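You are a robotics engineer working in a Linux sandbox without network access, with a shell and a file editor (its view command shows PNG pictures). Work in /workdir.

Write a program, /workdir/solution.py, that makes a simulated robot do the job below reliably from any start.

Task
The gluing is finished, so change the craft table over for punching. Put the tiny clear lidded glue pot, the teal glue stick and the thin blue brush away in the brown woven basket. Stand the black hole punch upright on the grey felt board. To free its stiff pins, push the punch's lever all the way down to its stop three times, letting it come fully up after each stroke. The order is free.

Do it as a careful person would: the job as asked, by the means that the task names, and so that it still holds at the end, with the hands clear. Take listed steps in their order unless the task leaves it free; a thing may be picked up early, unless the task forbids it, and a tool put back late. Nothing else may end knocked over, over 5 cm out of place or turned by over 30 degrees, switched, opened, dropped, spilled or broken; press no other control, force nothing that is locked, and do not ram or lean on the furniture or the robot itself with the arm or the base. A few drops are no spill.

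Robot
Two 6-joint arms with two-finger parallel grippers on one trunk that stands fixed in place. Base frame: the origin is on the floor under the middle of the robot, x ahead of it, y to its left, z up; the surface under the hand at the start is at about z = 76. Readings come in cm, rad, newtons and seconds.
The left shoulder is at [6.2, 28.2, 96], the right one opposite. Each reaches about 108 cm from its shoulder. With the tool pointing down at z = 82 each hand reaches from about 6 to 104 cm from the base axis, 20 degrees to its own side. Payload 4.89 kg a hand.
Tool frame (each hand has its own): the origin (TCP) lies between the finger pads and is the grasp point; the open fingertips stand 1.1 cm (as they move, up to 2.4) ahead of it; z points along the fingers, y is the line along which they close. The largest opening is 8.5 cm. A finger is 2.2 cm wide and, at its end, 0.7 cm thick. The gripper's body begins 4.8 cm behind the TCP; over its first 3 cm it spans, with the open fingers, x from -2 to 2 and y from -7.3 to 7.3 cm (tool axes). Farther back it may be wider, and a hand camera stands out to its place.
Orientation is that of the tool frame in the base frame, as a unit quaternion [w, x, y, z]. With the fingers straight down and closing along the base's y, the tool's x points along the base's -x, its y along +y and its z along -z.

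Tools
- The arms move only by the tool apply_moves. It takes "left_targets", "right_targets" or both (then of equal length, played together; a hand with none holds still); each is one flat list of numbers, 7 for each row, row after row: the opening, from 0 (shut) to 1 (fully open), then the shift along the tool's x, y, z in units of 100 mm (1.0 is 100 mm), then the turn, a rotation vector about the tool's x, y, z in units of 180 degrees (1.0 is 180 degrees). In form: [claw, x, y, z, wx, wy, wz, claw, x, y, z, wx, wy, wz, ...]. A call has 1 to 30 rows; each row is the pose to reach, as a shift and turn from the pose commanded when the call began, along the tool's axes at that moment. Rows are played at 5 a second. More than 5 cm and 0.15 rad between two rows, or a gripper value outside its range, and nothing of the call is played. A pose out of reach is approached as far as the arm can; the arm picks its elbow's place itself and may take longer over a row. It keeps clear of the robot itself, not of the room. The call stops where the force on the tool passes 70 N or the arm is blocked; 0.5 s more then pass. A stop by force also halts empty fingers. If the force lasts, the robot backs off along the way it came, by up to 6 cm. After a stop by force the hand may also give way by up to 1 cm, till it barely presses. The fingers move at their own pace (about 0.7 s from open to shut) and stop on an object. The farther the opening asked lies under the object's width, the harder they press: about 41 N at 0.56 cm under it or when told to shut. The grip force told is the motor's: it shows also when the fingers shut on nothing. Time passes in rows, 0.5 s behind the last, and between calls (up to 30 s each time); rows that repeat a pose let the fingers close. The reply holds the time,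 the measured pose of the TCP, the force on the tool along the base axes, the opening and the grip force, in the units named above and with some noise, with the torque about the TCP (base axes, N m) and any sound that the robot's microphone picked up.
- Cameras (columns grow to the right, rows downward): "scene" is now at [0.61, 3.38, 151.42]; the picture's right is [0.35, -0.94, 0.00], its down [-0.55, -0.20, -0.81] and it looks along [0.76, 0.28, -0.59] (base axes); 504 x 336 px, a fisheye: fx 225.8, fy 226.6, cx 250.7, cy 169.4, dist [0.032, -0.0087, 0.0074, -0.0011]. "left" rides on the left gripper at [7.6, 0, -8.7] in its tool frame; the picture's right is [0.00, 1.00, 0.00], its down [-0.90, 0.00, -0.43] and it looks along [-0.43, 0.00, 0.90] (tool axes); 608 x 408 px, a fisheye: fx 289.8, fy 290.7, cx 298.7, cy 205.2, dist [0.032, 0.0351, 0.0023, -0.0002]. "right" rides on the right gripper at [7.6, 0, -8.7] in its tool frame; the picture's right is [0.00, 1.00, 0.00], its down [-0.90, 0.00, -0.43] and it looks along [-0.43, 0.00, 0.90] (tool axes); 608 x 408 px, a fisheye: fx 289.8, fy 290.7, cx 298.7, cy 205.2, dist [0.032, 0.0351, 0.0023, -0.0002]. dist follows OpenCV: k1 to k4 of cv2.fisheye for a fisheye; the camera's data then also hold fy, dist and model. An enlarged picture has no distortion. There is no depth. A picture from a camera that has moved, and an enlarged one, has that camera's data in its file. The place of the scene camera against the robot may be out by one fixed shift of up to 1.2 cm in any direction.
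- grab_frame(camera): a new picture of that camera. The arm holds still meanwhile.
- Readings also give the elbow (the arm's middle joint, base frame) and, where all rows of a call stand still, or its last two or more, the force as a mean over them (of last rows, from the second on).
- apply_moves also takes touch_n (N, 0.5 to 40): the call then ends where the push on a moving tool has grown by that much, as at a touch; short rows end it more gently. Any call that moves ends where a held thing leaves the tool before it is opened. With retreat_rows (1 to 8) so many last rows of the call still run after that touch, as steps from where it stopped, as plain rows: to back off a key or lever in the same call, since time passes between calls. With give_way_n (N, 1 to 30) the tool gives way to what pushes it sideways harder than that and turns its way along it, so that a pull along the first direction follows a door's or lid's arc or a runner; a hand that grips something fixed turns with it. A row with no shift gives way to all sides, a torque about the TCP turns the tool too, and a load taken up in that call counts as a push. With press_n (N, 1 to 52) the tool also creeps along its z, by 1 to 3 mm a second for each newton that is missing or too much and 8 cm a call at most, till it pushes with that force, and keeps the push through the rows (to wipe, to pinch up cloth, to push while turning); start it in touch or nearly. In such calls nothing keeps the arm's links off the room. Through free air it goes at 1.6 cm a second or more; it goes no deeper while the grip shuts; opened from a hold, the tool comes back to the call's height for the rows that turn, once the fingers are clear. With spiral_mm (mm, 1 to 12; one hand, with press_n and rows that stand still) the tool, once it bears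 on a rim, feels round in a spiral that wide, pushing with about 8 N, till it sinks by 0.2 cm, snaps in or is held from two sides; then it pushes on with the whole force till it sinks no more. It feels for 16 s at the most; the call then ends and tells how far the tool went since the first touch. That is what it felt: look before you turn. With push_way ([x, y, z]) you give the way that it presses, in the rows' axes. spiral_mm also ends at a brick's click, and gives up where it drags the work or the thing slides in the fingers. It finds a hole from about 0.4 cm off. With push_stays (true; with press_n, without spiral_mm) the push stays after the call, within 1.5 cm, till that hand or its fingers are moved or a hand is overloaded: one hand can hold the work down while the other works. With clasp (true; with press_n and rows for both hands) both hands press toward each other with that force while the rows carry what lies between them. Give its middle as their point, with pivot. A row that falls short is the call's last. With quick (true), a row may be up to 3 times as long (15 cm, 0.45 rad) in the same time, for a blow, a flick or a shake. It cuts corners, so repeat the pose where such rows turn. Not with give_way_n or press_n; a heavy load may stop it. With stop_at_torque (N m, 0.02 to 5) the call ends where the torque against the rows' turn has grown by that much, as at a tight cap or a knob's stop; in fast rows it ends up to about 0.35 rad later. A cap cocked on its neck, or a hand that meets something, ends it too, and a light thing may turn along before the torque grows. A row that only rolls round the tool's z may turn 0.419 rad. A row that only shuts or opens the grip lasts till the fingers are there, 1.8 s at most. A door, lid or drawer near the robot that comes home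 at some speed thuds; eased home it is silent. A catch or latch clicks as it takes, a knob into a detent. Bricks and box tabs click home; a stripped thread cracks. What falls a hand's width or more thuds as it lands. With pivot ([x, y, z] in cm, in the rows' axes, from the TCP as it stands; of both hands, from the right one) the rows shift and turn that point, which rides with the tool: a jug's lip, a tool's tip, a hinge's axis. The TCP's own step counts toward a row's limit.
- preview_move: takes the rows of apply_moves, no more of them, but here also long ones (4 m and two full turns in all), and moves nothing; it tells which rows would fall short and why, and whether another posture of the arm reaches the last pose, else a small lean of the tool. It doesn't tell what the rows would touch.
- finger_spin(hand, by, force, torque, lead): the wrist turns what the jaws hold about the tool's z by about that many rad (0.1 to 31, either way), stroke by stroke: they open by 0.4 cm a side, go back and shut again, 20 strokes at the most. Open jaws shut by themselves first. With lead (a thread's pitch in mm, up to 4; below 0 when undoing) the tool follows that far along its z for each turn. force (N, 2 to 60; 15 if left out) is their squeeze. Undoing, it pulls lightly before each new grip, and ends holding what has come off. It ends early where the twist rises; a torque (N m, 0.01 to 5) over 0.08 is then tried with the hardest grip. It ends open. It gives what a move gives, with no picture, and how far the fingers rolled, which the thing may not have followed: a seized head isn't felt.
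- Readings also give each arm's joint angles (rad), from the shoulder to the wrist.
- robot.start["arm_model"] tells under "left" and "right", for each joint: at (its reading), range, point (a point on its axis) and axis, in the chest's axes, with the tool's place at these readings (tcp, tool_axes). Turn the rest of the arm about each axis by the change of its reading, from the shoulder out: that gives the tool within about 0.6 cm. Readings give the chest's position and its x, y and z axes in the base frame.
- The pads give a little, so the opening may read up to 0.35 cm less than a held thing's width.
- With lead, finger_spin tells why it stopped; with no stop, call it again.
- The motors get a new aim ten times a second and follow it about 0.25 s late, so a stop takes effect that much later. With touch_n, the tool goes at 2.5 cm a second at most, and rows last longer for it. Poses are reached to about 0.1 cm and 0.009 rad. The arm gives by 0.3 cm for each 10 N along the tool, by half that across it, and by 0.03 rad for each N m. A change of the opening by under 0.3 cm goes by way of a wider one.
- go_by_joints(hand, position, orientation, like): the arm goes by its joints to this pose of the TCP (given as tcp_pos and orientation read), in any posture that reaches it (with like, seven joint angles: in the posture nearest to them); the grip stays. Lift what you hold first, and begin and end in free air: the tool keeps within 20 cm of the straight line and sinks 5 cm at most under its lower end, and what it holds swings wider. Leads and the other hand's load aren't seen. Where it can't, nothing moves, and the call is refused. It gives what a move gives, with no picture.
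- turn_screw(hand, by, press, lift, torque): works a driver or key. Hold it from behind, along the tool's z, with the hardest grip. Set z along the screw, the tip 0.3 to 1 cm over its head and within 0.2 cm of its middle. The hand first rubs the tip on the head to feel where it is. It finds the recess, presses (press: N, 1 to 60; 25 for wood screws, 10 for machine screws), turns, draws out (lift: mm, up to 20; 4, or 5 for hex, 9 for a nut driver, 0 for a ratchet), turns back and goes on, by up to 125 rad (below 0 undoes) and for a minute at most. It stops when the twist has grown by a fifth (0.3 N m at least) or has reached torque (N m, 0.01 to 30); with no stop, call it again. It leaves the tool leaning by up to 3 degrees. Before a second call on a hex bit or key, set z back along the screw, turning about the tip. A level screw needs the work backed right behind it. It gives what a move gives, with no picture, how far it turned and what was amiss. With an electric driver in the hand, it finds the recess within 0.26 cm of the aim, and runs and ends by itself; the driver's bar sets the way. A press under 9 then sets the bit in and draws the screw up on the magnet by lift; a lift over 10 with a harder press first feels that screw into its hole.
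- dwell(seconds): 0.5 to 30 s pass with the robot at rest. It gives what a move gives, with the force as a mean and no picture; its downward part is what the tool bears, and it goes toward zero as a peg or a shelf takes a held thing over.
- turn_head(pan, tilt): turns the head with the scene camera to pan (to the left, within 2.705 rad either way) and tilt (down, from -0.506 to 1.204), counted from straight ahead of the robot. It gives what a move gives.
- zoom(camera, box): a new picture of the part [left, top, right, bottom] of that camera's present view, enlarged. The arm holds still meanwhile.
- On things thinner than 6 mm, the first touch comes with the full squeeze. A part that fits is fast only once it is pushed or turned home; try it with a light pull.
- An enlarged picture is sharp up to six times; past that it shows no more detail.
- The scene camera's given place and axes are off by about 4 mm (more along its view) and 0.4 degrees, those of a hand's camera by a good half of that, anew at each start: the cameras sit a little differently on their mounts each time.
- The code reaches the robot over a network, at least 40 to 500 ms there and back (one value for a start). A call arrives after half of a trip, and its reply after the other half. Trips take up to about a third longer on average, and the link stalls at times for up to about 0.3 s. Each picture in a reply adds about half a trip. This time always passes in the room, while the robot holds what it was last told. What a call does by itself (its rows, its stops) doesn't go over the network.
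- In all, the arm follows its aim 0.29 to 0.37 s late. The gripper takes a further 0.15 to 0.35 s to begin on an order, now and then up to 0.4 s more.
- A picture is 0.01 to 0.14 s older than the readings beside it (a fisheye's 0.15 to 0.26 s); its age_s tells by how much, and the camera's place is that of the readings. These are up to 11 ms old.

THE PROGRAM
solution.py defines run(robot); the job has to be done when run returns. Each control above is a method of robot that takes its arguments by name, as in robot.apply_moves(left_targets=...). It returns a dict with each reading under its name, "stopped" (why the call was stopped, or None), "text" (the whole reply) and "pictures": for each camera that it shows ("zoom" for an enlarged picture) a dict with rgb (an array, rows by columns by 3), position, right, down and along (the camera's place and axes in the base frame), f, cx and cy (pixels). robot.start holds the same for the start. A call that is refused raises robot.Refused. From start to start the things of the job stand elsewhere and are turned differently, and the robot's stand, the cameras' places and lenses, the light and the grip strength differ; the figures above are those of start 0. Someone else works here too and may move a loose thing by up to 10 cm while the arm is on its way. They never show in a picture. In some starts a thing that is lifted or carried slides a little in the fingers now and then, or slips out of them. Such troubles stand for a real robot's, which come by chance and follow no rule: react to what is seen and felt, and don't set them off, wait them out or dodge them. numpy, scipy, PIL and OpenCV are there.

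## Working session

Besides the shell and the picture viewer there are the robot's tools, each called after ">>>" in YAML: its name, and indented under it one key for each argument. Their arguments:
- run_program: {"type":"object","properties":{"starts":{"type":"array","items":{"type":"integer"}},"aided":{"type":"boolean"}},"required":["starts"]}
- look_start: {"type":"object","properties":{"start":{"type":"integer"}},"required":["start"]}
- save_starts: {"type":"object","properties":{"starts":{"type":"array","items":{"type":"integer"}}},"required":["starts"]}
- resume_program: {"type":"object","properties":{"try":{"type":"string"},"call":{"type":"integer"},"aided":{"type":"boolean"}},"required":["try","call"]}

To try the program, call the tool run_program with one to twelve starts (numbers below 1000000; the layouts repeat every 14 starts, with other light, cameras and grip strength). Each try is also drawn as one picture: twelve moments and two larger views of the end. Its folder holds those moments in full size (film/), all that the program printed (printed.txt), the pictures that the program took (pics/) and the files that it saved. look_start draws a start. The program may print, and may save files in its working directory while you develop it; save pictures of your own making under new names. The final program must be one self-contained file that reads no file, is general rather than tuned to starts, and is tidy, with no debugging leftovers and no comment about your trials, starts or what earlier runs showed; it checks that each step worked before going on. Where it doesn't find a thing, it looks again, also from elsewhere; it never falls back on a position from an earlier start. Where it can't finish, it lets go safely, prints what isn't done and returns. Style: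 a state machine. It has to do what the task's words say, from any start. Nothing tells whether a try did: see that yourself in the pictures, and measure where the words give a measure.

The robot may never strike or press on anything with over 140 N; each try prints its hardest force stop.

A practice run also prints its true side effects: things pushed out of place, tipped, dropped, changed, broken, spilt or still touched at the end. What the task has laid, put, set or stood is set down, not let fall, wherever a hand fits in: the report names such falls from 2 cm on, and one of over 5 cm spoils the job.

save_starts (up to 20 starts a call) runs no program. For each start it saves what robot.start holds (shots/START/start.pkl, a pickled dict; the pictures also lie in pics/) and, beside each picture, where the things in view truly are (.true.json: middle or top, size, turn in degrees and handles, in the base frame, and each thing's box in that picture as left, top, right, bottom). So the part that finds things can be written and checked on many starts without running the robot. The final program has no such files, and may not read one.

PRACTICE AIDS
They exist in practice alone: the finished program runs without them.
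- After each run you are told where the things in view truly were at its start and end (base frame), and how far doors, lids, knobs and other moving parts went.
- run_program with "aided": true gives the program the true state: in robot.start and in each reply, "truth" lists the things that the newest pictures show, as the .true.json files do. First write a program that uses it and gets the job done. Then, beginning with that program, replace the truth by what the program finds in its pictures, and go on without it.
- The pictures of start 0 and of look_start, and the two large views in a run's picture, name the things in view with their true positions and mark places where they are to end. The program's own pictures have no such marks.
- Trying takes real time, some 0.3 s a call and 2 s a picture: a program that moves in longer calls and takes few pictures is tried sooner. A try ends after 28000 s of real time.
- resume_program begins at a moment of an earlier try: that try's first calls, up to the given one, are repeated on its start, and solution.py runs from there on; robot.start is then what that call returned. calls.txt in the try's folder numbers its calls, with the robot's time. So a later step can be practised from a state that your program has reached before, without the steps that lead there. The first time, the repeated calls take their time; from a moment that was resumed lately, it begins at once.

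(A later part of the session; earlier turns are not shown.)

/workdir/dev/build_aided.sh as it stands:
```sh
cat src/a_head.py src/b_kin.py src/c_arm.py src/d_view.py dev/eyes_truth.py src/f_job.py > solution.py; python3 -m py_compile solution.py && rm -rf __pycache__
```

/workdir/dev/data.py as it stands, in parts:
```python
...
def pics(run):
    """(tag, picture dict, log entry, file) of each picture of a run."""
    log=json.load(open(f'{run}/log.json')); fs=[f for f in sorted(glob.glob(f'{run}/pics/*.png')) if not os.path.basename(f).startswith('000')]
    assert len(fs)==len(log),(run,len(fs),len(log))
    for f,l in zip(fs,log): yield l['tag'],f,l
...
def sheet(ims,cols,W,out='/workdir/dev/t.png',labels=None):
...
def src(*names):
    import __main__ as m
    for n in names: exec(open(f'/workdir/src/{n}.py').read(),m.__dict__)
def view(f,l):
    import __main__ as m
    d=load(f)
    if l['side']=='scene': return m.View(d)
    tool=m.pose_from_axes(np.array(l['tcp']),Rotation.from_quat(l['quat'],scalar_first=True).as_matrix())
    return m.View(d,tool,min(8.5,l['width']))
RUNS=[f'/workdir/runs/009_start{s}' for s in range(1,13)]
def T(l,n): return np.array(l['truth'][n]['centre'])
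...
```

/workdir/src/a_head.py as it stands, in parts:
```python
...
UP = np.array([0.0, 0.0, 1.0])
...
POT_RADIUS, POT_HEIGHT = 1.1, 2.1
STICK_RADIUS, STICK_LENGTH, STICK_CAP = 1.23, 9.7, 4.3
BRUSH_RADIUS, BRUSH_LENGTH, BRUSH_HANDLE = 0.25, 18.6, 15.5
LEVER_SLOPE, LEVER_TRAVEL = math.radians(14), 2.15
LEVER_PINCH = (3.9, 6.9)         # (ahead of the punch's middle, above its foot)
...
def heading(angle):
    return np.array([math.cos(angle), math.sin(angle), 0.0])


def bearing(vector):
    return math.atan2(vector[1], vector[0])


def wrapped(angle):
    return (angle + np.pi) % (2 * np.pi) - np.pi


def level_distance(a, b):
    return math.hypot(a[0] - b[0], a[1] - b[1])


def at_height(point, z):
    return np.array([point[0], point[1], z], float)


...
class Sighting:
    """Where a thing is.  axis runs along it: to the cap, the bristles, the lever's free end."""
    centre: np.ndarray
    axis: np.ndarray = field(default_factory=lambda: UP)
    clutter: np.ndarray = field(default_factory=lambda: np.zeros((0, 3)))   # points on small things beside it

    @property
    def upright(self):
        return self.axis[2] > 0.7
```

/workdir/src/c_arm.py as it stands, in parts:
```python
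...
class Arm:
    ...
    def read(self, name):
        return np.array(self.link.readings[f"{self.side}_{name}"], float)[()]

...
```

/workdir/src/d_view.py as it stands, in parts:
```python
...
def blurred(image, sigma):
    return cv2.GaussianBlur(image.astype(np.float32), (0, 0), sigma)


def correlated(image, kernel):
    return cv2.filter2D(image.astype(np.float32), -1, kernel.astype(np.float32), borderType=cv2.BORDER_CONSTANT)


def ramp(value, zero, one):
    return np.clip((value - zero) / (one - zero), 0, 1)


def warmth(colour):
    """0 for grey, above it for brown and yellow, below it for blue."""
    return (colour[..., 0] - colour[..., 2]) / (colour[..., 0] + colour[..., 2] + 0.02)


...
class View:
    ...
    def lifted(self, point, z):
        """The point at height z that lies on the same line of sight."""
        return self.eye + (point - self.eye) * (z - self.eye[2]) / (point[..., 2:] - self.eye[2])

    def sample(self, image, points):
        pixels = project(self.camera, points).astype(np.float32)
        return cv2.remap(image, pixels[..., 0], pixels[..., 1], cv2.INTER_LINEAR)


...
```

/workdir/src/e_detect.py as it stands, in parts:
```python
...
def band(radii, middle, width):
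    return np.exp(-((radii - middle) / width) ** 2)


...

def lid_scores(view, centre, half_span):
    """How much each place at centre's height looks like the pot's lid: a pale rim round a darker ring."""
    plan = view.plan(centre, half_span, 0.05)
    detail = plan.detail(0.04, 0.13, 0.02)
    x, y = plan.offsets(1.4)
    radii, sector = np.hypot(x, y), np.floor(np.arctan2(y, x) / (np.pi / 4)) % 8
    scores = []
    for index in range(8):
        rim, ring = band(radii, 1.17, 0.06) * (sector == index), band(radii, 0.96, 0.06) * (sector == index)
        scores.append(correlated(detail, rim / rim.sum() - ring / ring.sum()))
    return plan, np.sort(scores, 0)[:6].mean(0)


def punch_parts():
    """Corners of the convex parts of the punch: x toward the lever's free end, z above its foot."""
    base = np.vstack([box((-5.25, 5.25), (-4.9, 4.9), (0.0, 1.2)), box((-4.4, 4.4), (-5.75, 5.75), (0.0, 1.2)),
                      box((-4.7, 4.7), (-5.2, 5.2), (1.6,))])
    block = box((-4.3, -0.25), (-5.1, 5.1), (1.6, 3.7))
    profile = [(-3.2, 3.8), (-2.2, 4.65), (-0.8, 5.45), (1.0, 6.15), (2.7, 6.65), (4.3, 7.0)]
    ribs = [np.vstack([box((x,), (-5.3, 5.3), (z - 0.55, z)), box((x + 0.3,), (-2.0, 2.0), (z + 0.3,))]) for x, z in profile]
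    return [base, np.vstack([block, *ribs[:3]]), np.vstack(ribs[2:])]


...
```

View /workdir/dev/t.png

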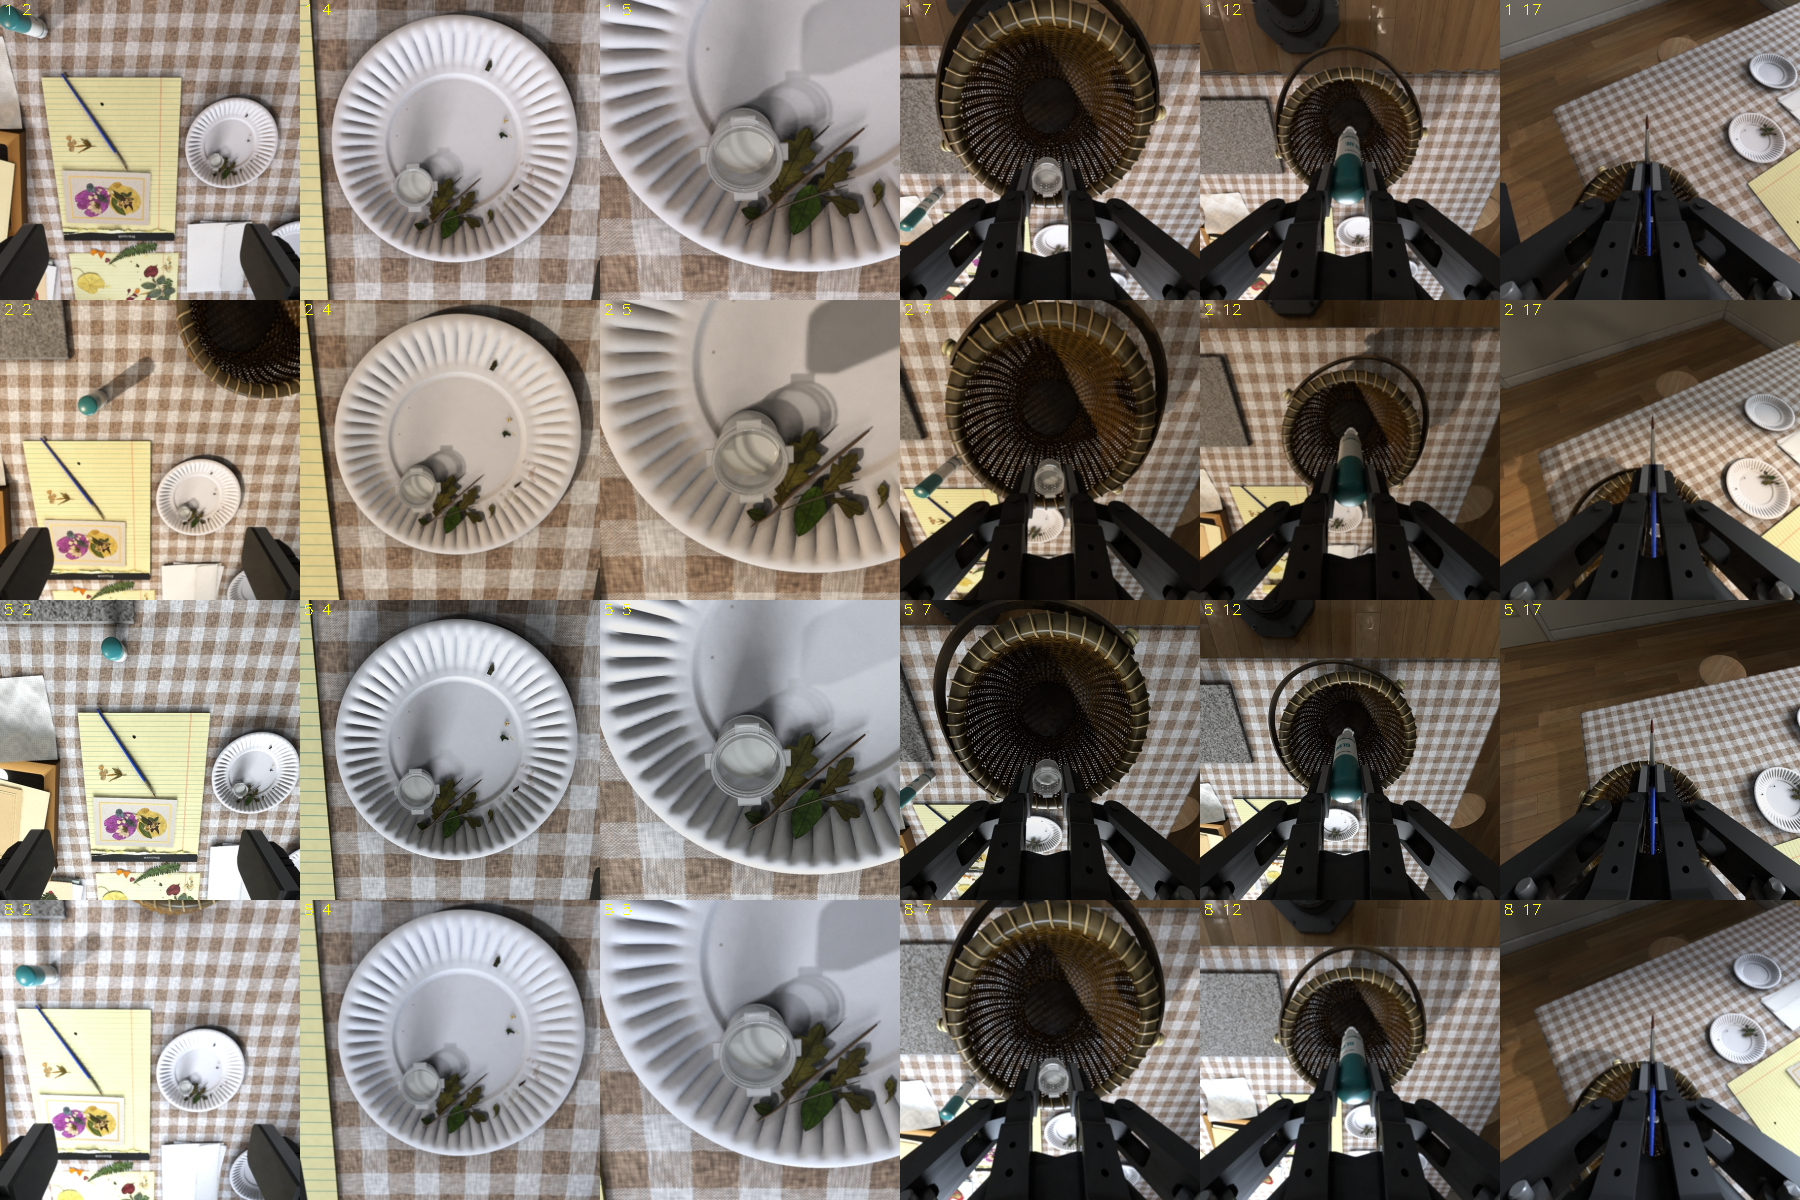

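```bash
cd /workdir; python3 - <<'E'
s=open('src/e_detect.py').read()
a=s.index('def lid_scores'); b=s.index('def punch_parts')
s=s[:a]+'''def spot_pots(view, near, half_span):
    """Places that look like the upright pot's lid, a pale rim round a darker ring, the likeliest first."""
    plan = view.plan(at_height(near, near[2] + POT_HEIGHT), half_span, 0.05)
    detail = plan.detail(0.04, 0.13, 0.02)
    x, y = plan.offsets(1.4)
    radii, sector = np.hypot(x, y), np.floor(np.arctan2(y, x) / (np.pi / 4)) % 8
    scores = []
    for index in range(8):
        rim, ring = band(radii, 1.17, 0.06) * (sector == index), band(radii, 0.96, 0.06) * (sector == index)
        scores.append(correlated(detail, rim / rim.sum() - ring / ring.sum()))
    score = np.sort(scores, 0)[:6].mean(0)
    peaks = (score == ndimage.maximum_filter(score, 41)) & (score > 0.3)
    return ranked(Sighting(place - UP * POT_HEIGHT / 2, UP, quality) for place, quality in zip(plan.points[peaks], score[peaks]))


def ranked(sightings):
    return sorted(sightings, key=lambda seen: -seen.quality)


def patches(plan, mask, least_area, bridged):
    """The points of each patch of mask; gaps narrower than bridged do not part a patch."""
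    mask = mask & plan.seen
    labels, count = ndimage.label(ndimage.maximum_filter(mask, round(bridged / plan.step) + 1))
    areas = ndimage.sum_labels(mask, labels, np.arange(count + 1)) * plan.step ** 2
    return [plan.points[mask & (labels == label)] for label in np.flatnonzero(areas > least_area)]


def long_axis(points):
    return heading(bearing(np.linalg.svd(points - points.mean(0), full_matrices=False)[2][0]))


def level_hull(points):
    return cv2.convexHull(points[:, :2].astype(np.float32))


def hull_middle(hull, z):
    moments = cv2.moments(hull)
    return np.array([moments["m10"] / moments["m00"], moments["m01"] / moments["m00"], z])


def match_cap(view, patch, z, axis):
    """Lays the stick's cap, centred at height z, over a patch; the quality is the share that they have in common."""
    across = heading(bearing(axis) + np.pi / 2)
    circle = np.array([math.cos(a) * across + math.sin(a) * np.cross(axis, across) for a in np.arange(16) * np.pi / 8])
    cap = np.vstack([along * axis + STICK_RADIUS * share * circle for along, share in STICK_CAP_PROFILE])
    seen, level = level_hull(patch), patch[0, 2]
    centre = target = view.lifted(hull_middle(seen, level), z)
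    for _ in range(3):
        model = level_hull(view.lifted(centre + cap, level))
        centre = centre + target - view.lifted(hull_middle(model, level), z)
    common = cv2.intersectConvexConvex(model, seen)[0]
    quality = common / (cv2.contourArea(model) + cv2.contourArea(seen) - common)
    return Sighting(centre - axis * (STICK_LENGTH - STICK_CAP) / 2, axis, quality)


def spot_sticks(view, near, half_span):
    """Teal patches shaped like the glue stick's cap, upright or lying, the likeliest first."""
    plan = view.plan(at_height(near, near[2] + STICK_LENGTH / 2), half_span, 0.08)
    red, green, blue = np.moveaxis(plan.colour + 0.02, -1, 0)
    teal = ndimage.binary_opening((red < 0.72 * green) & (blue > 0.78 * green) & (blue < 1.3 * green), iterations=3)
    found = []
    for patch in patches(plan, teal, 1.5, 0.2):
        upright = match_cap(view, patch, near[2] + STICK_LENGTH - STICK_CAP / 2, UP)
        lying = [match_cap(view, patch, near[2] + STICK_RADIUS, way * long_axis(patch)) for way in (1, -1)]
        DEBUG['stick']=(upright.quality,lying[0].quality)
        found += ranked([upright, min(lying, key=lambda seen: body_tint(view, seen))])[:1]
    return ranked(seen for seen in found if seen.quality > 0.3)


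def body_tint(view, stick):
    """How unlike an even white it is where the lying stick's body would be."""
    across = np.cross(UP, stick.axis)
    points = np.array([[stick.centre + along * stick.axis + aside * across for along in np.linspace(-4.4, 0.2, 24)]
                       for aside in np.linspace(-0.7, 0.7, 5)])
    colour = view.sample(blurred(view.colour, 1.0), points)
    return np.maximum(warmth(colour), 0).mean() + 0.2 * ramp(colour.mean(-1), 0.4, 0.1).mean()


def blue_lines(plan):
    """The points and direction of each thin blue line; the direction is toward its thicker end."""
    red, green, blue = np.moveaxis(plan.colour + 0.02, -1, 0)
    lines = []
    for patch in patches(plan, (blue > 1.25 * green) & (blue > 1.35 * red), 0.4, 1.0):
        axis, offsets = long_axis(patch), patch - patch.mean(0)
        if (offsets @ np.cross(UP, axis)).std() < 0.3:
            along = offsets @ axis
            lines.append((patch, axis if along.min() + along.max() < 0 else -axis))
    return lines


def spot_brushes(view, near, half_span):
    """Thin blue lines about as long as the lying brush's handle, the likeliest first."""
    found = []
    for patch, axis in blue_lines(view.plan(at_height(near, near[2] + 2 * BRUSH_RADIUS), half_span, 0.06)):
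        along = (patch - patch.mean(0)) @ axis
        ferrule = patch.mean(0) + along.max() * axis
        quality = 1 - abs(np.ptp(along) / BRUSH_HANDLE - 1)
        found.append(Sighting(ferrule - axis * (BRUSH_HANDLE - BRUSH_LENGTH / 2), axis, quality))
    return ranked(seen for seen in found if seen.quality > 0.3)


'''+s[b:]
open('src/e_detect.py','w').write(s)
s=open('src/a_head.py').read()
s=s.replace("""    clutter: np.ndarray = field(default_factory=lambda: np.zeros((0, 3)))   # points on small things beside it
""","""    quality: float = 1.0
""")
s=s.replace("""STICK_CAP = 1.23, 9.7, 4.3
""","""STICK_CAP = 1.23, 9.7, 4.3
STICK_CAP_PROFILE = ((-2.15, 1.0), (1.5, 1.0), (1.95, 0.65), (2.15, 0.1))   # (along the cap, share of the radius)
""")
open('src/a_head.py','w').write(s)
E
cd dev; cat > p7.py <<'E'
from data import *; src('a_head','b_kin','d_view','e_detect'); DEBUG={}
import sys,time
kind=sys.argv[1]
f,name,sets={'pot':(spot_pots,'glue pot',((2,(84,18),28),(4,None,12),(5,None,7),(8,'b',7),(13,'b',7),(18,'b',7),(0,(55,24),28))),
 'stick':(spot_sticks,'glue stick',((0,(55,24),30),(2,(84,18),28),(9,None,14),(10,None,9),(13,'b',9),(18,'b',9))),
 'brush':(spot_brushes,'glue brush',((2,(84,18),28),(14,None,16),(15,None,14),(18,'b',12),(0,(55,24),28)))}[kind]
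for r in RUNS:
    P=list(pics(r)); out=r[-3:]
    for i,near,hs in sets:
        l=P[i][2]; v=view(*P[i][1:]); t=T(l,name) if name in l['truth'] else np.zeros(3)
        n=at_height(T(l,'woven basket'),76.7) if near=='b' else at_height(t if near is None else near,76.)
        t0=time.time(); S=f(v,n,hs); out+=' |'
        for k,s in enumerate(S[:2]):
            d=s.centre-t
            out+=f' {s.quality:.2f}'+(f"[{d[0]:.2f},{d[1]:.2f}]" if np.hypot(*d[:2])<4 else f'(far {s.centre[0]:.0f},{s.centre[1]:.0f})' if k==0 or kind!='pot' else '')
            if kind=='brush': out+=f"{math.degrees(wrapped(bearing(s.axis)-math.radians(l['truth'][name]['yaw']))):.0f}d"
            if kind=='stick': out+=('U' if s.upright else 'L')+f"{min(DEBUG['stick']):.2f}"
    print(out)
E
for k in pot stick brush; do python3 p7.py $k; done
```

```text
rt1 | 1.03[-0.20,-0.25] 0.50 | 0.68[-0.15,-0.20] 0.43 | 0.86[-0.15,-0.20] 0.37[-1.70,1.55] | 1.54[-0.20,-0.20] 0.42[1.80,1.95] | 1.56[-0.15,-0.25] 0.45 | 1.06[-0.15,-0.25] 0.50 | 0.65(far 50,24) 0.64
rt2 | 0.71[-0.20,0.00] 0.53 | 0.72[-0.05,0.00] 0.40 | 0.86[-0.10,0.00] 0.50[-1.70,1.75] | 1.47[-0.10,0.00] 0.53 | 1.54[-0.15,-0.05] 0.55 | 0.99[-0.15,-0.05] 0.49 | 0.63(far 70,34) 0.59
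rt3 | 1.09[0.20,0.20] 0.51 | 0.86[0.25,0.15] 0.49 | 0.84[0.30,0.15] 0.40[-0.05,-3.55] | 1.62[0.20,0.15] 0.50 | 1.66[0.20,0.15] 0.45 | 1.21[0.20,0.15] 0.50 | 0.52(far 68,29) 0.51
rt4 | 0.73[-0.20,-0.25] 0.51 | 0.70[-0.15,-0.10] 0.54[-1.65,1.65] | 0.89[-0.15,-0.10] 0.51[-1.80,1.60] | 1.64[-0.25,-0.10] 0.51 | 1.58[-0.25,-0.15] 0.56 | 1.20[-0.25,-0.10] 0.55 | 0.54(far 57,26) 0.52
rt5 | 0.89[0.00,-0.40] 0.55 | 0.91[0.05,-0.10] 0.48 | 1.00[0.00,-0.10] 0.35 | 1.56[0.00,-0.15] 0.46 | 1.64[-0.05,-0.15] 0.46 | 0.95[-0.05,-0.15] 0.47 | 0.54(far 51,46) 0.52
rt6 | 0.97[-0.10,-0.10] 0.61 | 1.23[0.00,0.00] 0.46 | 1.26[-0.05,0.00] 0.41 | 1.50[-0.10,-0.05] 0.52 | 1.49[-0.10,0.05] 0.55 | 1.15[-0.10,0.00] 0.56 | 0.62(far 55,23) 0.56
rt7 | 1.03[0.15,-0.05] 0.55 | 0.81[0.05,-0.15] 0.44 | 0.69[0.00,-0.10] 0.39[2.80,0.00] | 1.72[0.00,-0.15] 0.52 | 1.70[0.10,-0.15] 0.49[2.65,-0.40] | 1.17[0.10,-0.15] 0.55[1.80,1.45] | 0.55(far 58,39) 0.48
rt8 | 0.84[-0.30,0.10] 0.54 | 0.84[-0.25,0.20] 0.47[-1.80,1.95] | 0.95[-0.30,0.25] 0.40[-1.85,1.95] | 1.53[-0.30,0.15] 0.59 | 1.51[-0.30,0.10] 0.51[1.70,-1.15] | 1.52[-0.30,0.15] 0.58[1.60,2.35] | 0.57(far 51,10) 0.56
rt9 | 1.01[0.20,-0.10] 0.54 | 0.66[0.15,-0.05] 0.45 | 0.96[0.10,-0.05] 0.39[-1.40,1.60] | 1.36[0.20,-0.10] 0.45 | 1.46[0.20,-0.10] 0.49[0.20,-2.70] | 1.03[0.15,-0.10] 0.55[1.60,1.50] | 0.57(far 52,27) 0.57
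t10 | 1.01[0.10,-0.10] 0.54 | 1.04[0.00,-0.20] 0.44 | 0.94[-0.05,-0.25] 0.34[2.65,-0.10] | 1.67[0.00,-0.20] 0.56[1.20,-3.30] | 1.68[0.00,-0.20] 0.52[1.20,-3.30] | 1.08[0.00,-0.20] 0.51 | 0.59(far 81,37) 0.55
t11 | 0.69[0.10,0.00] 0.50 | 0.60[0.05,-0.10] 0.49[-1.45,1.75] | 0.63[0.05,-0.05] 0.55 | 1.59[0.00,0.00] 0.49 | 1.61[0.00,-0.05] 0.50[2.25,1.40] | 1.29[0.00,-0.05] 0.54 | 0.61(far 55,25) 0.57
t12 | 0.88[-0.15,0.10] 0.54 | 0.71[-0.05,0.05] 0.46 | 0.88[-0.05,0.00] 0.36[-1.55,1.70] | 1.52[-0.15,0.10] 0.46[1.55,1.60] | 1.52[-0.20,0.10] 0.47[1.55,1.55] | 0.93[-0.15,0.10] 0.49 | 0.56(far 65,27) 0.54
rt1 | 0.66[0.78,-1.64]L0.64 | 0.74[-0.22,-0.57]U0.71 | 0.93[-0.22,-0.21]U0.59 | 0.66[0.49,-0.24]U0.65 | 0.92[-0.30,-0.22]U0.66 | 0.91[-0.31,-0.22]U0.66
rt2 | 0.50[0.98,-2.12]L0.48 | 0.64[0.06,-0.34]U0.55 | 0.83[0.01,0.01]U0.60 | 0.62[0.69,-0.02]U0.62 | 0.91[-0.23,-0.03]U0.65 | 0.91[-0.22,-0.03]U0.65
rt3 | | | 0.97[0.18,0.13]U0.60 | 0.77[0.82,0.12]U0.69 | 0.89[0.14,0.19]U0.65 | 0.88[0.16,0.15]U0.65
rt4 | | 0.34[1.21,-0.68]L0.32 | 0.86[-0.07,-0.13]U0.60 | 0.63[0.55,-0.17]U0.62 | 0.93[-0.30,-0.18]U0.64 | 0.92[-0.25,-0.15]U0.65
rt5 | 0.60[0.46,-0.68]U0.53 | 0.84[0.05,-0.29]U0.59 | 0.94[0.01,-0.18]U0.59 | 0.73[0.45,-0.16]U0.70 | 0.93[-0.02,-0.15]U0.64 | 0.93[-0.01,-0.13]U0.65
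rt6 | 0.82[-0.16,-0.28]U0.64 | | 0.95[-0.07,-0.05]U0.58 | 0.90[0.30,0.11]U0.75 | 0.92[-0.15,-0.04]U0.64 | 0.92[-0.11,-0.07]U0.65
rt7 | 0.59[1.12,-0.10]U0.54 | 0.76[0.16,0.28]U0.58 | 0.97[0.04,-0.14]U0.59 | 0.69(far 79,23)L0.63 | 0.89[-0.08,-0.22]U0.66 | 0.89[-0.06,-0.19]U0.67
rt8 | | 0.72[-0.26,-0.29]U0.69 | 0.85[-0.22,0.13]U0.59 | 0.63[0.40,0.20]U0.62 | 0.89[-0.45,0.12]U0.68 | 0.89[-0.46,0.15]U0.67
rt9 | 0.85[0.21,-0.18]U0.72 | | 0.92[0.14,-0.10]U0.59 | 0.62(far 49,4)L0.62 | 0.91[0.12,-0.02]U0.66 | 0.93[0.12,-0.05]U0.64
t10 | 0.51[0.95,-0.77]U0.49 | 0.78[0.05,-0.44]U0.57 | 0.86[0.15,-0.19]U0.59 | 0.62[0.78,-0.32]U0.61 | 0.90[-0.11,-0.24]U0.64 | 0.91[-0.10,-0.26]U0.64
t11 | | 0.68[-0.15,-0.72]U0.66 | 0.86[0.12,-0.05]U0.62 | 0.64[0.82,-0.03]U0.63 | 0.90[-0.16,-0.07]U0.66 | 0.90[-0.16,-0.06]U0.66
t12 | 0.65[-0.05,-0.35]U0.61 | | 0.93[-0.13,0.01]U0.59 | 0.71[0.51,-0.04]U0.70 | 0.92[-0.22,0.06]U0.66 | 0.91[-0.19,0.08]U0.66
rt1 | 0.94[-0.96,-0.71]-1d | 0.95[-0.85,-0.60]-0d | 0.94[-0.69,-0.16]-0d | 0.85[-0.23,-0.59]-1d | 0.71[-1.03,-0.71]-1d
rt2 | 0.94[-0.78,-0.45]-1d | 0.95[-0.59,-0.34]-0d | 0.88[-0.83,-0.26]-0d | 0.85[-0.21,-0.35]-1d |
rt3 | 0.95[-0.53,-0.35]-1d | 0.96[-0.36,-0.21]-1d | 0.96[-1.13,-0.83]-1d | 0.86[0.27,-0.11]-2d |
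rt4 | 0.95[-0.92,-0.66]-1d | 0.95[-0.87,-0.57]-1d | 0.94[-0.92,-0.16]-1d | 0.85[-0.26,-0.47]-1d | 0.40(far 77,6)-1d
rt5 | 0.94[-0.67,-0.63]-1d | 0.94[-0.67,-0.60]-1d | 0.93[-1.10,-0.36]-1d | 0.84[0.13,-0.61]-2d | 0.55(far 77,11)-1d
rt6 | 0.94[-0.74,-0.48]-1d | 0.95[-0.73,-0.41]-1d | 0.93[-0.76,-0.40]-0d | 0.84[-0.08,-0.48]-1d | 0.40(far 77,6)-1d
rt7 | 0.96[-0.53,-0.71]-1d | 0.97[-0.50,-0.46]-1d | 0.97[-0.91,-0.25]-1d | 0.87[0.09,-0.47]-2d | 0.35(far 77,5)-1d
rt8 | 0.94[-0.99,-0.35]-1d | 0.95[-0.86,-0.21]-1d | 0.94[-0.63,-0.44]-1d | 0.87[-0.41,-0.09]-1d |
rt9 | 0.93[-0.49,-0.42]-1d | 0.94[-0.46,-0.46]-1d | 0.92[-0.84,-0.62]-1d | 0.84[0.08,-0.59]-1d |
t10 | 0.95[-0.56,-0.72]-1d | 0.96[-0.44,-0.52]-1d | 0.96[-0.81,-0.46]-1d | 0.86[-0.02,-0.48]-1d |
t11 | 0.95[-0.70,-0.54]-1d | 0.96[-0.62,-0.46]-1d | 0.96[-0.87,-0.70]-1d | 0.87[0.06,-0.30]-2d | 0.32(far 77,6)-1d
t12 | 0.93[-0.90,-0.33]-1d | 0.95[-0.69,-0.33]-1d | 0.93[-0.67,-0.55]-1d | 0.85[-0.21,-0.26]-2d |
```

```bash
cd /workdir/dev; sed -i 's/BRUSH_HANDLE = 0.25, 18.6, 15.5/BRUSH_HANDLE = 0.25, 18.6, 14.7/' ../src/a_head.py; cat > q3.py <<'E'
from data import *; src('a_head','b_kin','d_view','e_detect'); DEBUG={}
ims=[]
for k in (1,2,7,9,10,11):
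    P=list(pics(RUNS[k-1]))
    for i in (10,):
        l=P[i][2]; v=view(*P[i][1:]); t=T(l,'glue stick'); p=v.plan(at_height(t,81),6,0.04)
        r,g,b=np.moveaxis(p.colour+0.02,-1,0)
        ims+=[p.colour,ramp(r/g,1.1,0.5)]
    for i in (4,5):
        l=P[i][2]; v=view(*P[i][1:]); t=T(l,'glue pot'); p=v.plan(at_height(t,78.2),2.6,0.02)
        ims+=[p.colour**1.5,0.5+0.5*p.detail(0.04,0.13,0.02)]
sheet(ims,6,260)
E
python3 q3.py
```

```text
(no output)
```

View /workdir/dev/t.png

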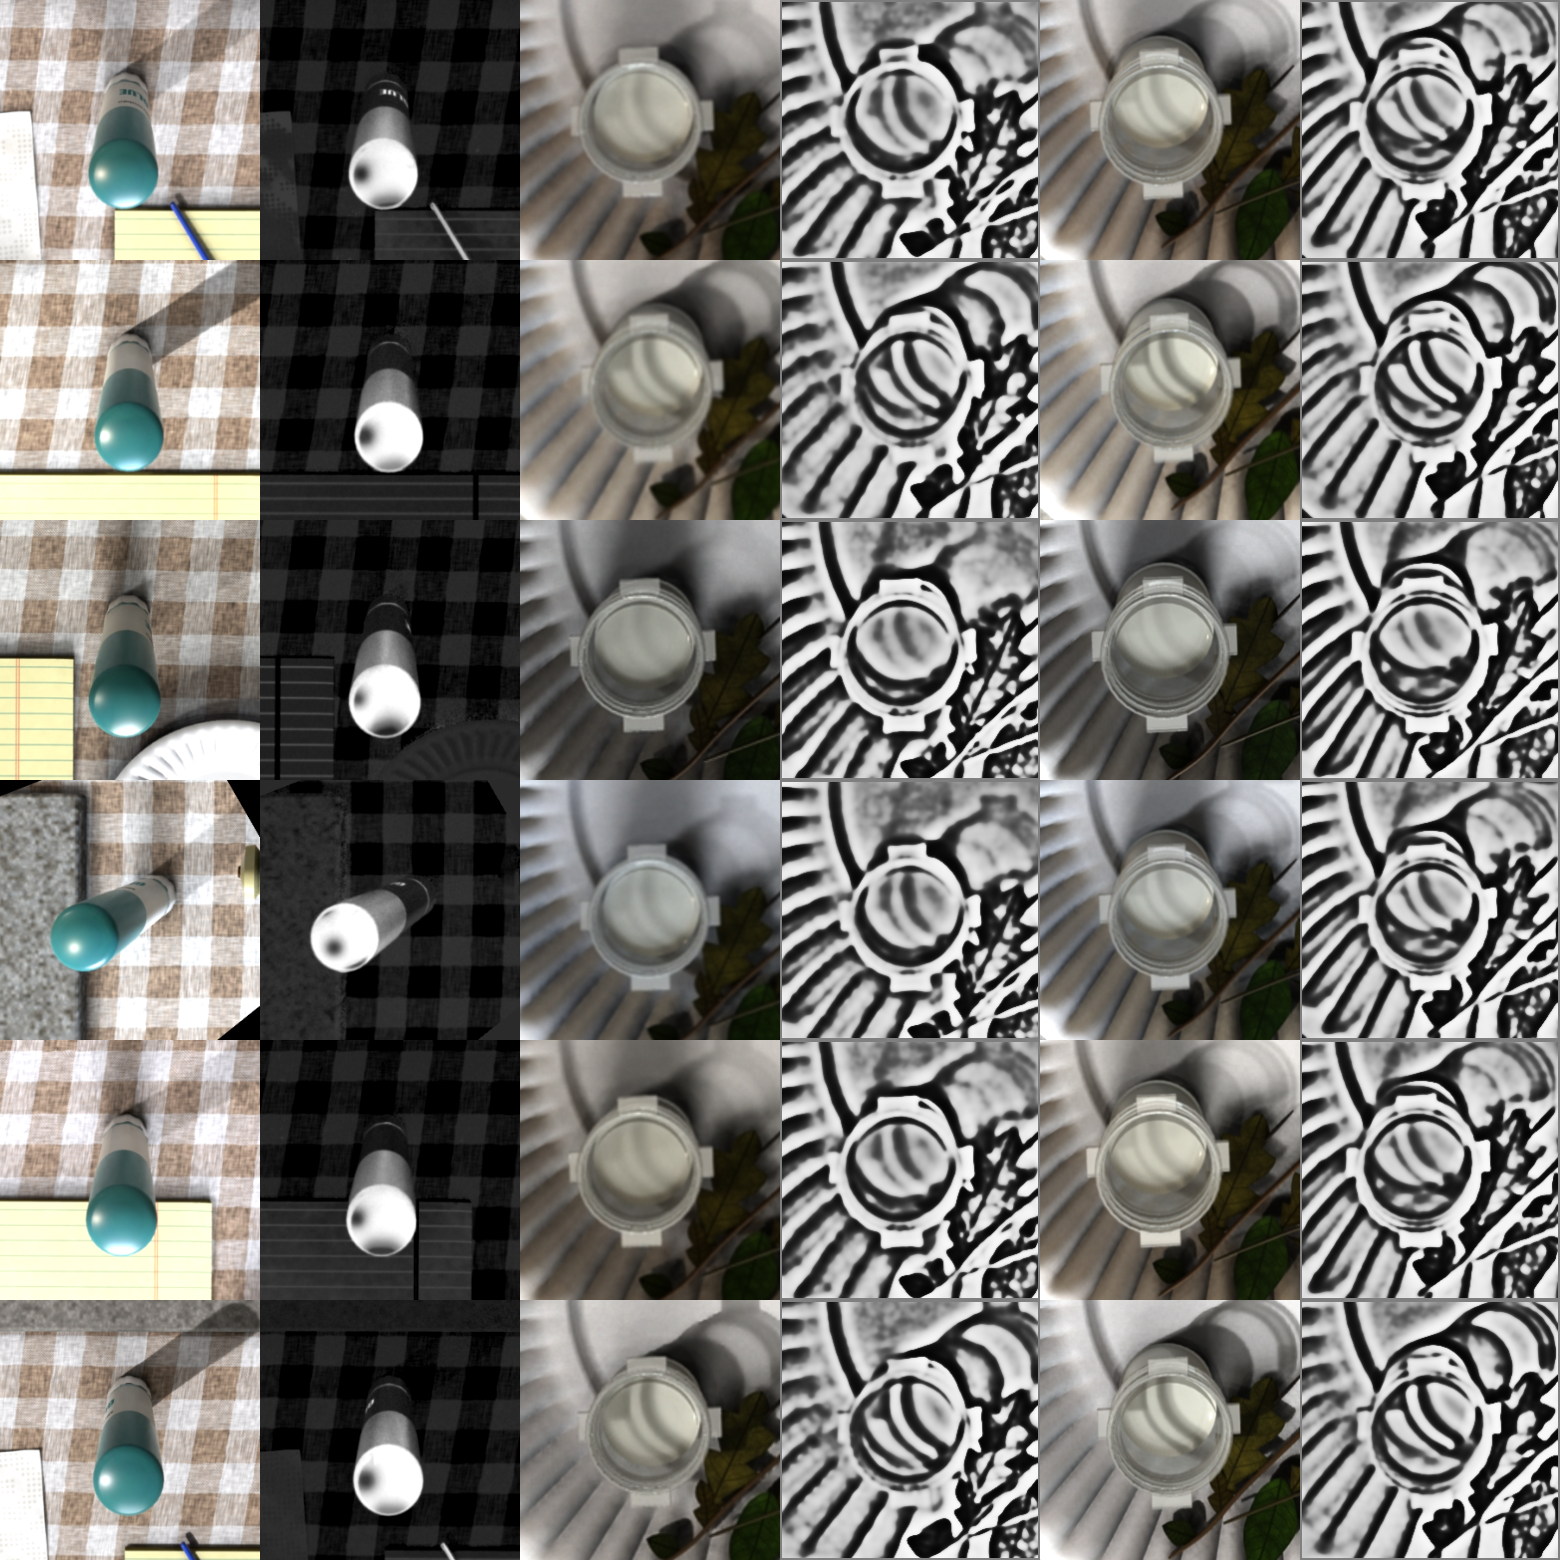

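```bash
cd /workdir; python3 - <<'E'
s=open('src/e_detect.py').read()
s=s.replace("""    teal = ndimage.binary_opening((red < 0.72 * green) & (blue > 0.78 * green) & (blue < 1.3 * green), iterations=3)
""","""    tinged = ndimage.binary_opening((red < 0.87 * green) & (blue > 0.8 * green) & (blue < 1.25 * green), iterations=3)
    teal = ndimage.binary_propagation(tinged & (red < 0.68 * green), mask=tinged)
""")
s=s.replace("""    score = np.sort(scores, 0)[:6].mean(0)
    peaks = (score == ndimage.maximum_filter(score, 41)) & (score > 0.3)
""","""    slope_x, slope_y = np.gradient(blurred(np.log(plan.brightness + 0.03), 0.7), plan.step)
    edges = (slope_x + 1j * slope_y) ** 2 / (slope_x ** 2 + slope_y ** 2 + SOFT ** 2) * plan.seen
    circles = band(radii, 1.1, WID) * np.exp(2j * np.arctan2(y, x))
    concentric = (correlated(edges.real, circles.real) + correlated(edges.imag, circles.imag)) / np.abs(circles).sum()
    score = A*np.sort(scores, 0)[:6].mean(0) + B*concentric
    peaks = (score == ndimage.maximum_filter(score, 41)) & (score > 0.1)
""")
open('src/e_detect.py','w').write(s)
E
cd dev; python3 p7.py stick; cat > q4.py <<'E'
from data import *; src('a_head','b_kin','d_view','e_detect'); DEBUG={}
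sets=((2,(84,18),26),(4,None,12),(5,None,7),(8,'b',7),(18,'b',7),(9,'s',12),(14,'r',12))
V={}
for r in RUNS:
    P=list(pics(r))
    for i,near,hs in sets: V[r,i]=(view(*P[i][1:]),P[i][2])
for A,B,SOFT,WID in ((1,0,.1,.2),(0,1,.1,.2),(0,1,.25,.2),(0,1,.1,.3),(1,1.5,.1,.2),(1,1.5,.2,.25)):
    out=f'{A} {B} {SOFT} {WID}: '
    for i,near,hs in sets:
        tr=[];fa=[]
        for r in RUNS[::1 if i!=2 else 2]:
            v,l=V[r,i]; t=T(l,'glue pot')
            n=at_height(T(l,'woven basket'),76.7) if near=='b' else at_height(T(l,'glue stick') if near=='s' else T(l,'glue brush') if near=='r' else t if near is None else near,76.)
            S=spot_pots(v,n,hs); tr.append(max([s.quality for s in S if level_distance(s.centre,t)<.6]+[0])); fa.append(max([s.quality for s in S if level_distance(s.centre,t)>=.6]+[0]))
        out+=f' {i}: {min(tr):.2f}/{max(fa):.2f}'
    print(out,flush=True)
E
python3 q4.py
```

```text
rt1 | 0.89[0.29,-1.40]L0.88 | 0.86[-0.21,-0.46]U0.77 | 0.95[-0.20,-0.23]U0.62 | 0.90[0.17,-0.24]U0.72 | 0.83[-0.26,-0.23]U0.66 | 0.83[-0.27,-0.23]U0.65
rt2 | 0.85[0.19,-0.19]U0.84 | 0.76[0.09,-0.37]U0.59 | 0.91[0.04,-0.03]U0.62 | 0.95[0.21,-0.04]U0.72 | 0.83[-0.20,-0.06]U0.65 | 0.83[-0.18,-0.06]U0.65
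rt3 | 0.36[-1.24,-1.67]L0.35 | | 0.95[0.21,0.12]U0.62 | 0.91[0.65,0.12]U0.69 | 0.85[0.14,0.18]U0.65 | 0.84[0.17,0.15]U0.65
rt4 | | 0.49[-0.05,0.32]U0.48 | 0.93[-0.06,-0.15]U0.63 | 0.92[0.14,-0.17]U0.72 | 0.88[-0.29,-0.19]U0.63 | 0.88[-0.23,-0.17]U0.64
rt5 | 0.88[0.18,-0.43]U0.73 | 0.94[0.09,-0.27]U0.63 | 0.97[0.03,-0.20]U0.61 | 0.88[0.32,-0.16]U0.73 | 0.88[0.00,-0.16]U0.63 | 0.88[0.01,-0.14]U0.63
rt6 | 0.94[-0.14,-0.25]U0.70 | | 0.96[-0.06,-0.07]U0.61 | 0.97[0.24,0.05]U0.69 | 0.87[-0.11,-0.05]U0.65 | 0.86[-0.06,-0.08]U0.64
rt7 | 0.91[0.65,-0.19]U0.81 | 0.91[0.14,0.12]U0.69 | 0.93[0.06,-0.14]U0.61 | 0.89[0.40,-0.21]U0.68 | 0.85[-0.04,-0.22]U0.66 | 0.84[-0.01,-0.22]U0.66
rt8 | | 0.92[-0.28,-0.14]U0.80 | 0.93[-0.19,0.10]U0.62 | 0.93[-0.02,0.16]U0.71 | 0.82[-0.40,0.10]U0.66 | 0.83[-0.43,0.14]U0.66
rt9 | 0.94[0.22,-0.17]U0.77 | | 0.97[0.16,-0.13]U0.61 | 0.95[0.26,-0.37]U0.72 | 0.85[0.19,-0.04]U0.65 | 0.85[0.16,-0.08]U0.66
t10 | 0.87[0.53,-0.49]U0.80 | 0.86[0.08,-0.43]U0.60 | 0.92[0.16,-0.20]U0.62 | 0.90[0.34,-0.31]U0.70 | 0.85[-0.08,-0.26]U0.64 | 0.86[-0.06,-0.28]U0.64
t11 | | 0.91[-0.12,-0.41]U0.81 | 0.92[0.14,-0.09]U0.62 | 0.92[0.40,-0.05]U0.70 | 0.85[-0.11,-0.08]U0.65 | 0.86[-0.12,-0.08]U0.65
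t12 | 0.94[-0.19,-0.11]U0.81 | | 0.97[-0.09,0.01]U0.61 | 0.93[0.28,-0.05]U0.72 | 0.84[-0.19,0.03]U0.65 | 0.84[-0.16,0.06]U0.65
1 0 0.1 0.2:  2: 0.69/0.55 4: 0.60/0.54 5: 0.63/0.55 8: 1.36/0.59 18: 0.93/0.58 9: 0.00/0.51 14: 0.00/0.55
0 1 0.1 0.2:  2: 0.60/0.50 4: 0.63/0.40 5: 0.60/0.43 8: 0.75/0.30 18: 0.58/0.55 9: 0.00/0.47 14: 0.00/0.39
0 1 0.25 0.2:  2: 0.55/0.44 4: 0.57/0.38 5: 0.56/0.40 8: 0.73/0.29 18: 0.57/0.44 9: 0.00/0.47 14: 0.00/0.36
0 1 0.1 0.3:  2: 0.54/0.46 4: 0.53/0.38 5: 0.51/0.40 8: 0.63/0.23 18: 0.51/0.52 9: 0.00/0.43 14: 0.00/0.32
1 1.5 0.1 0.2:  2: 1.56/1.01 4: 1.48/0.96 5: 1.53/1.07 8: 2.52/0.70 18: 1.87/0.99 9: 0.00/0.93 14: 0.00/1.00
1 1.5 0.2 0.25:  2: 1.48/0.96 4: 1.34/0.93 5: 1.41/0.99 8: 2.43/0.67 18: 1.80/0.97 9: 0.00/0.92 14: 0.00/0.94
```

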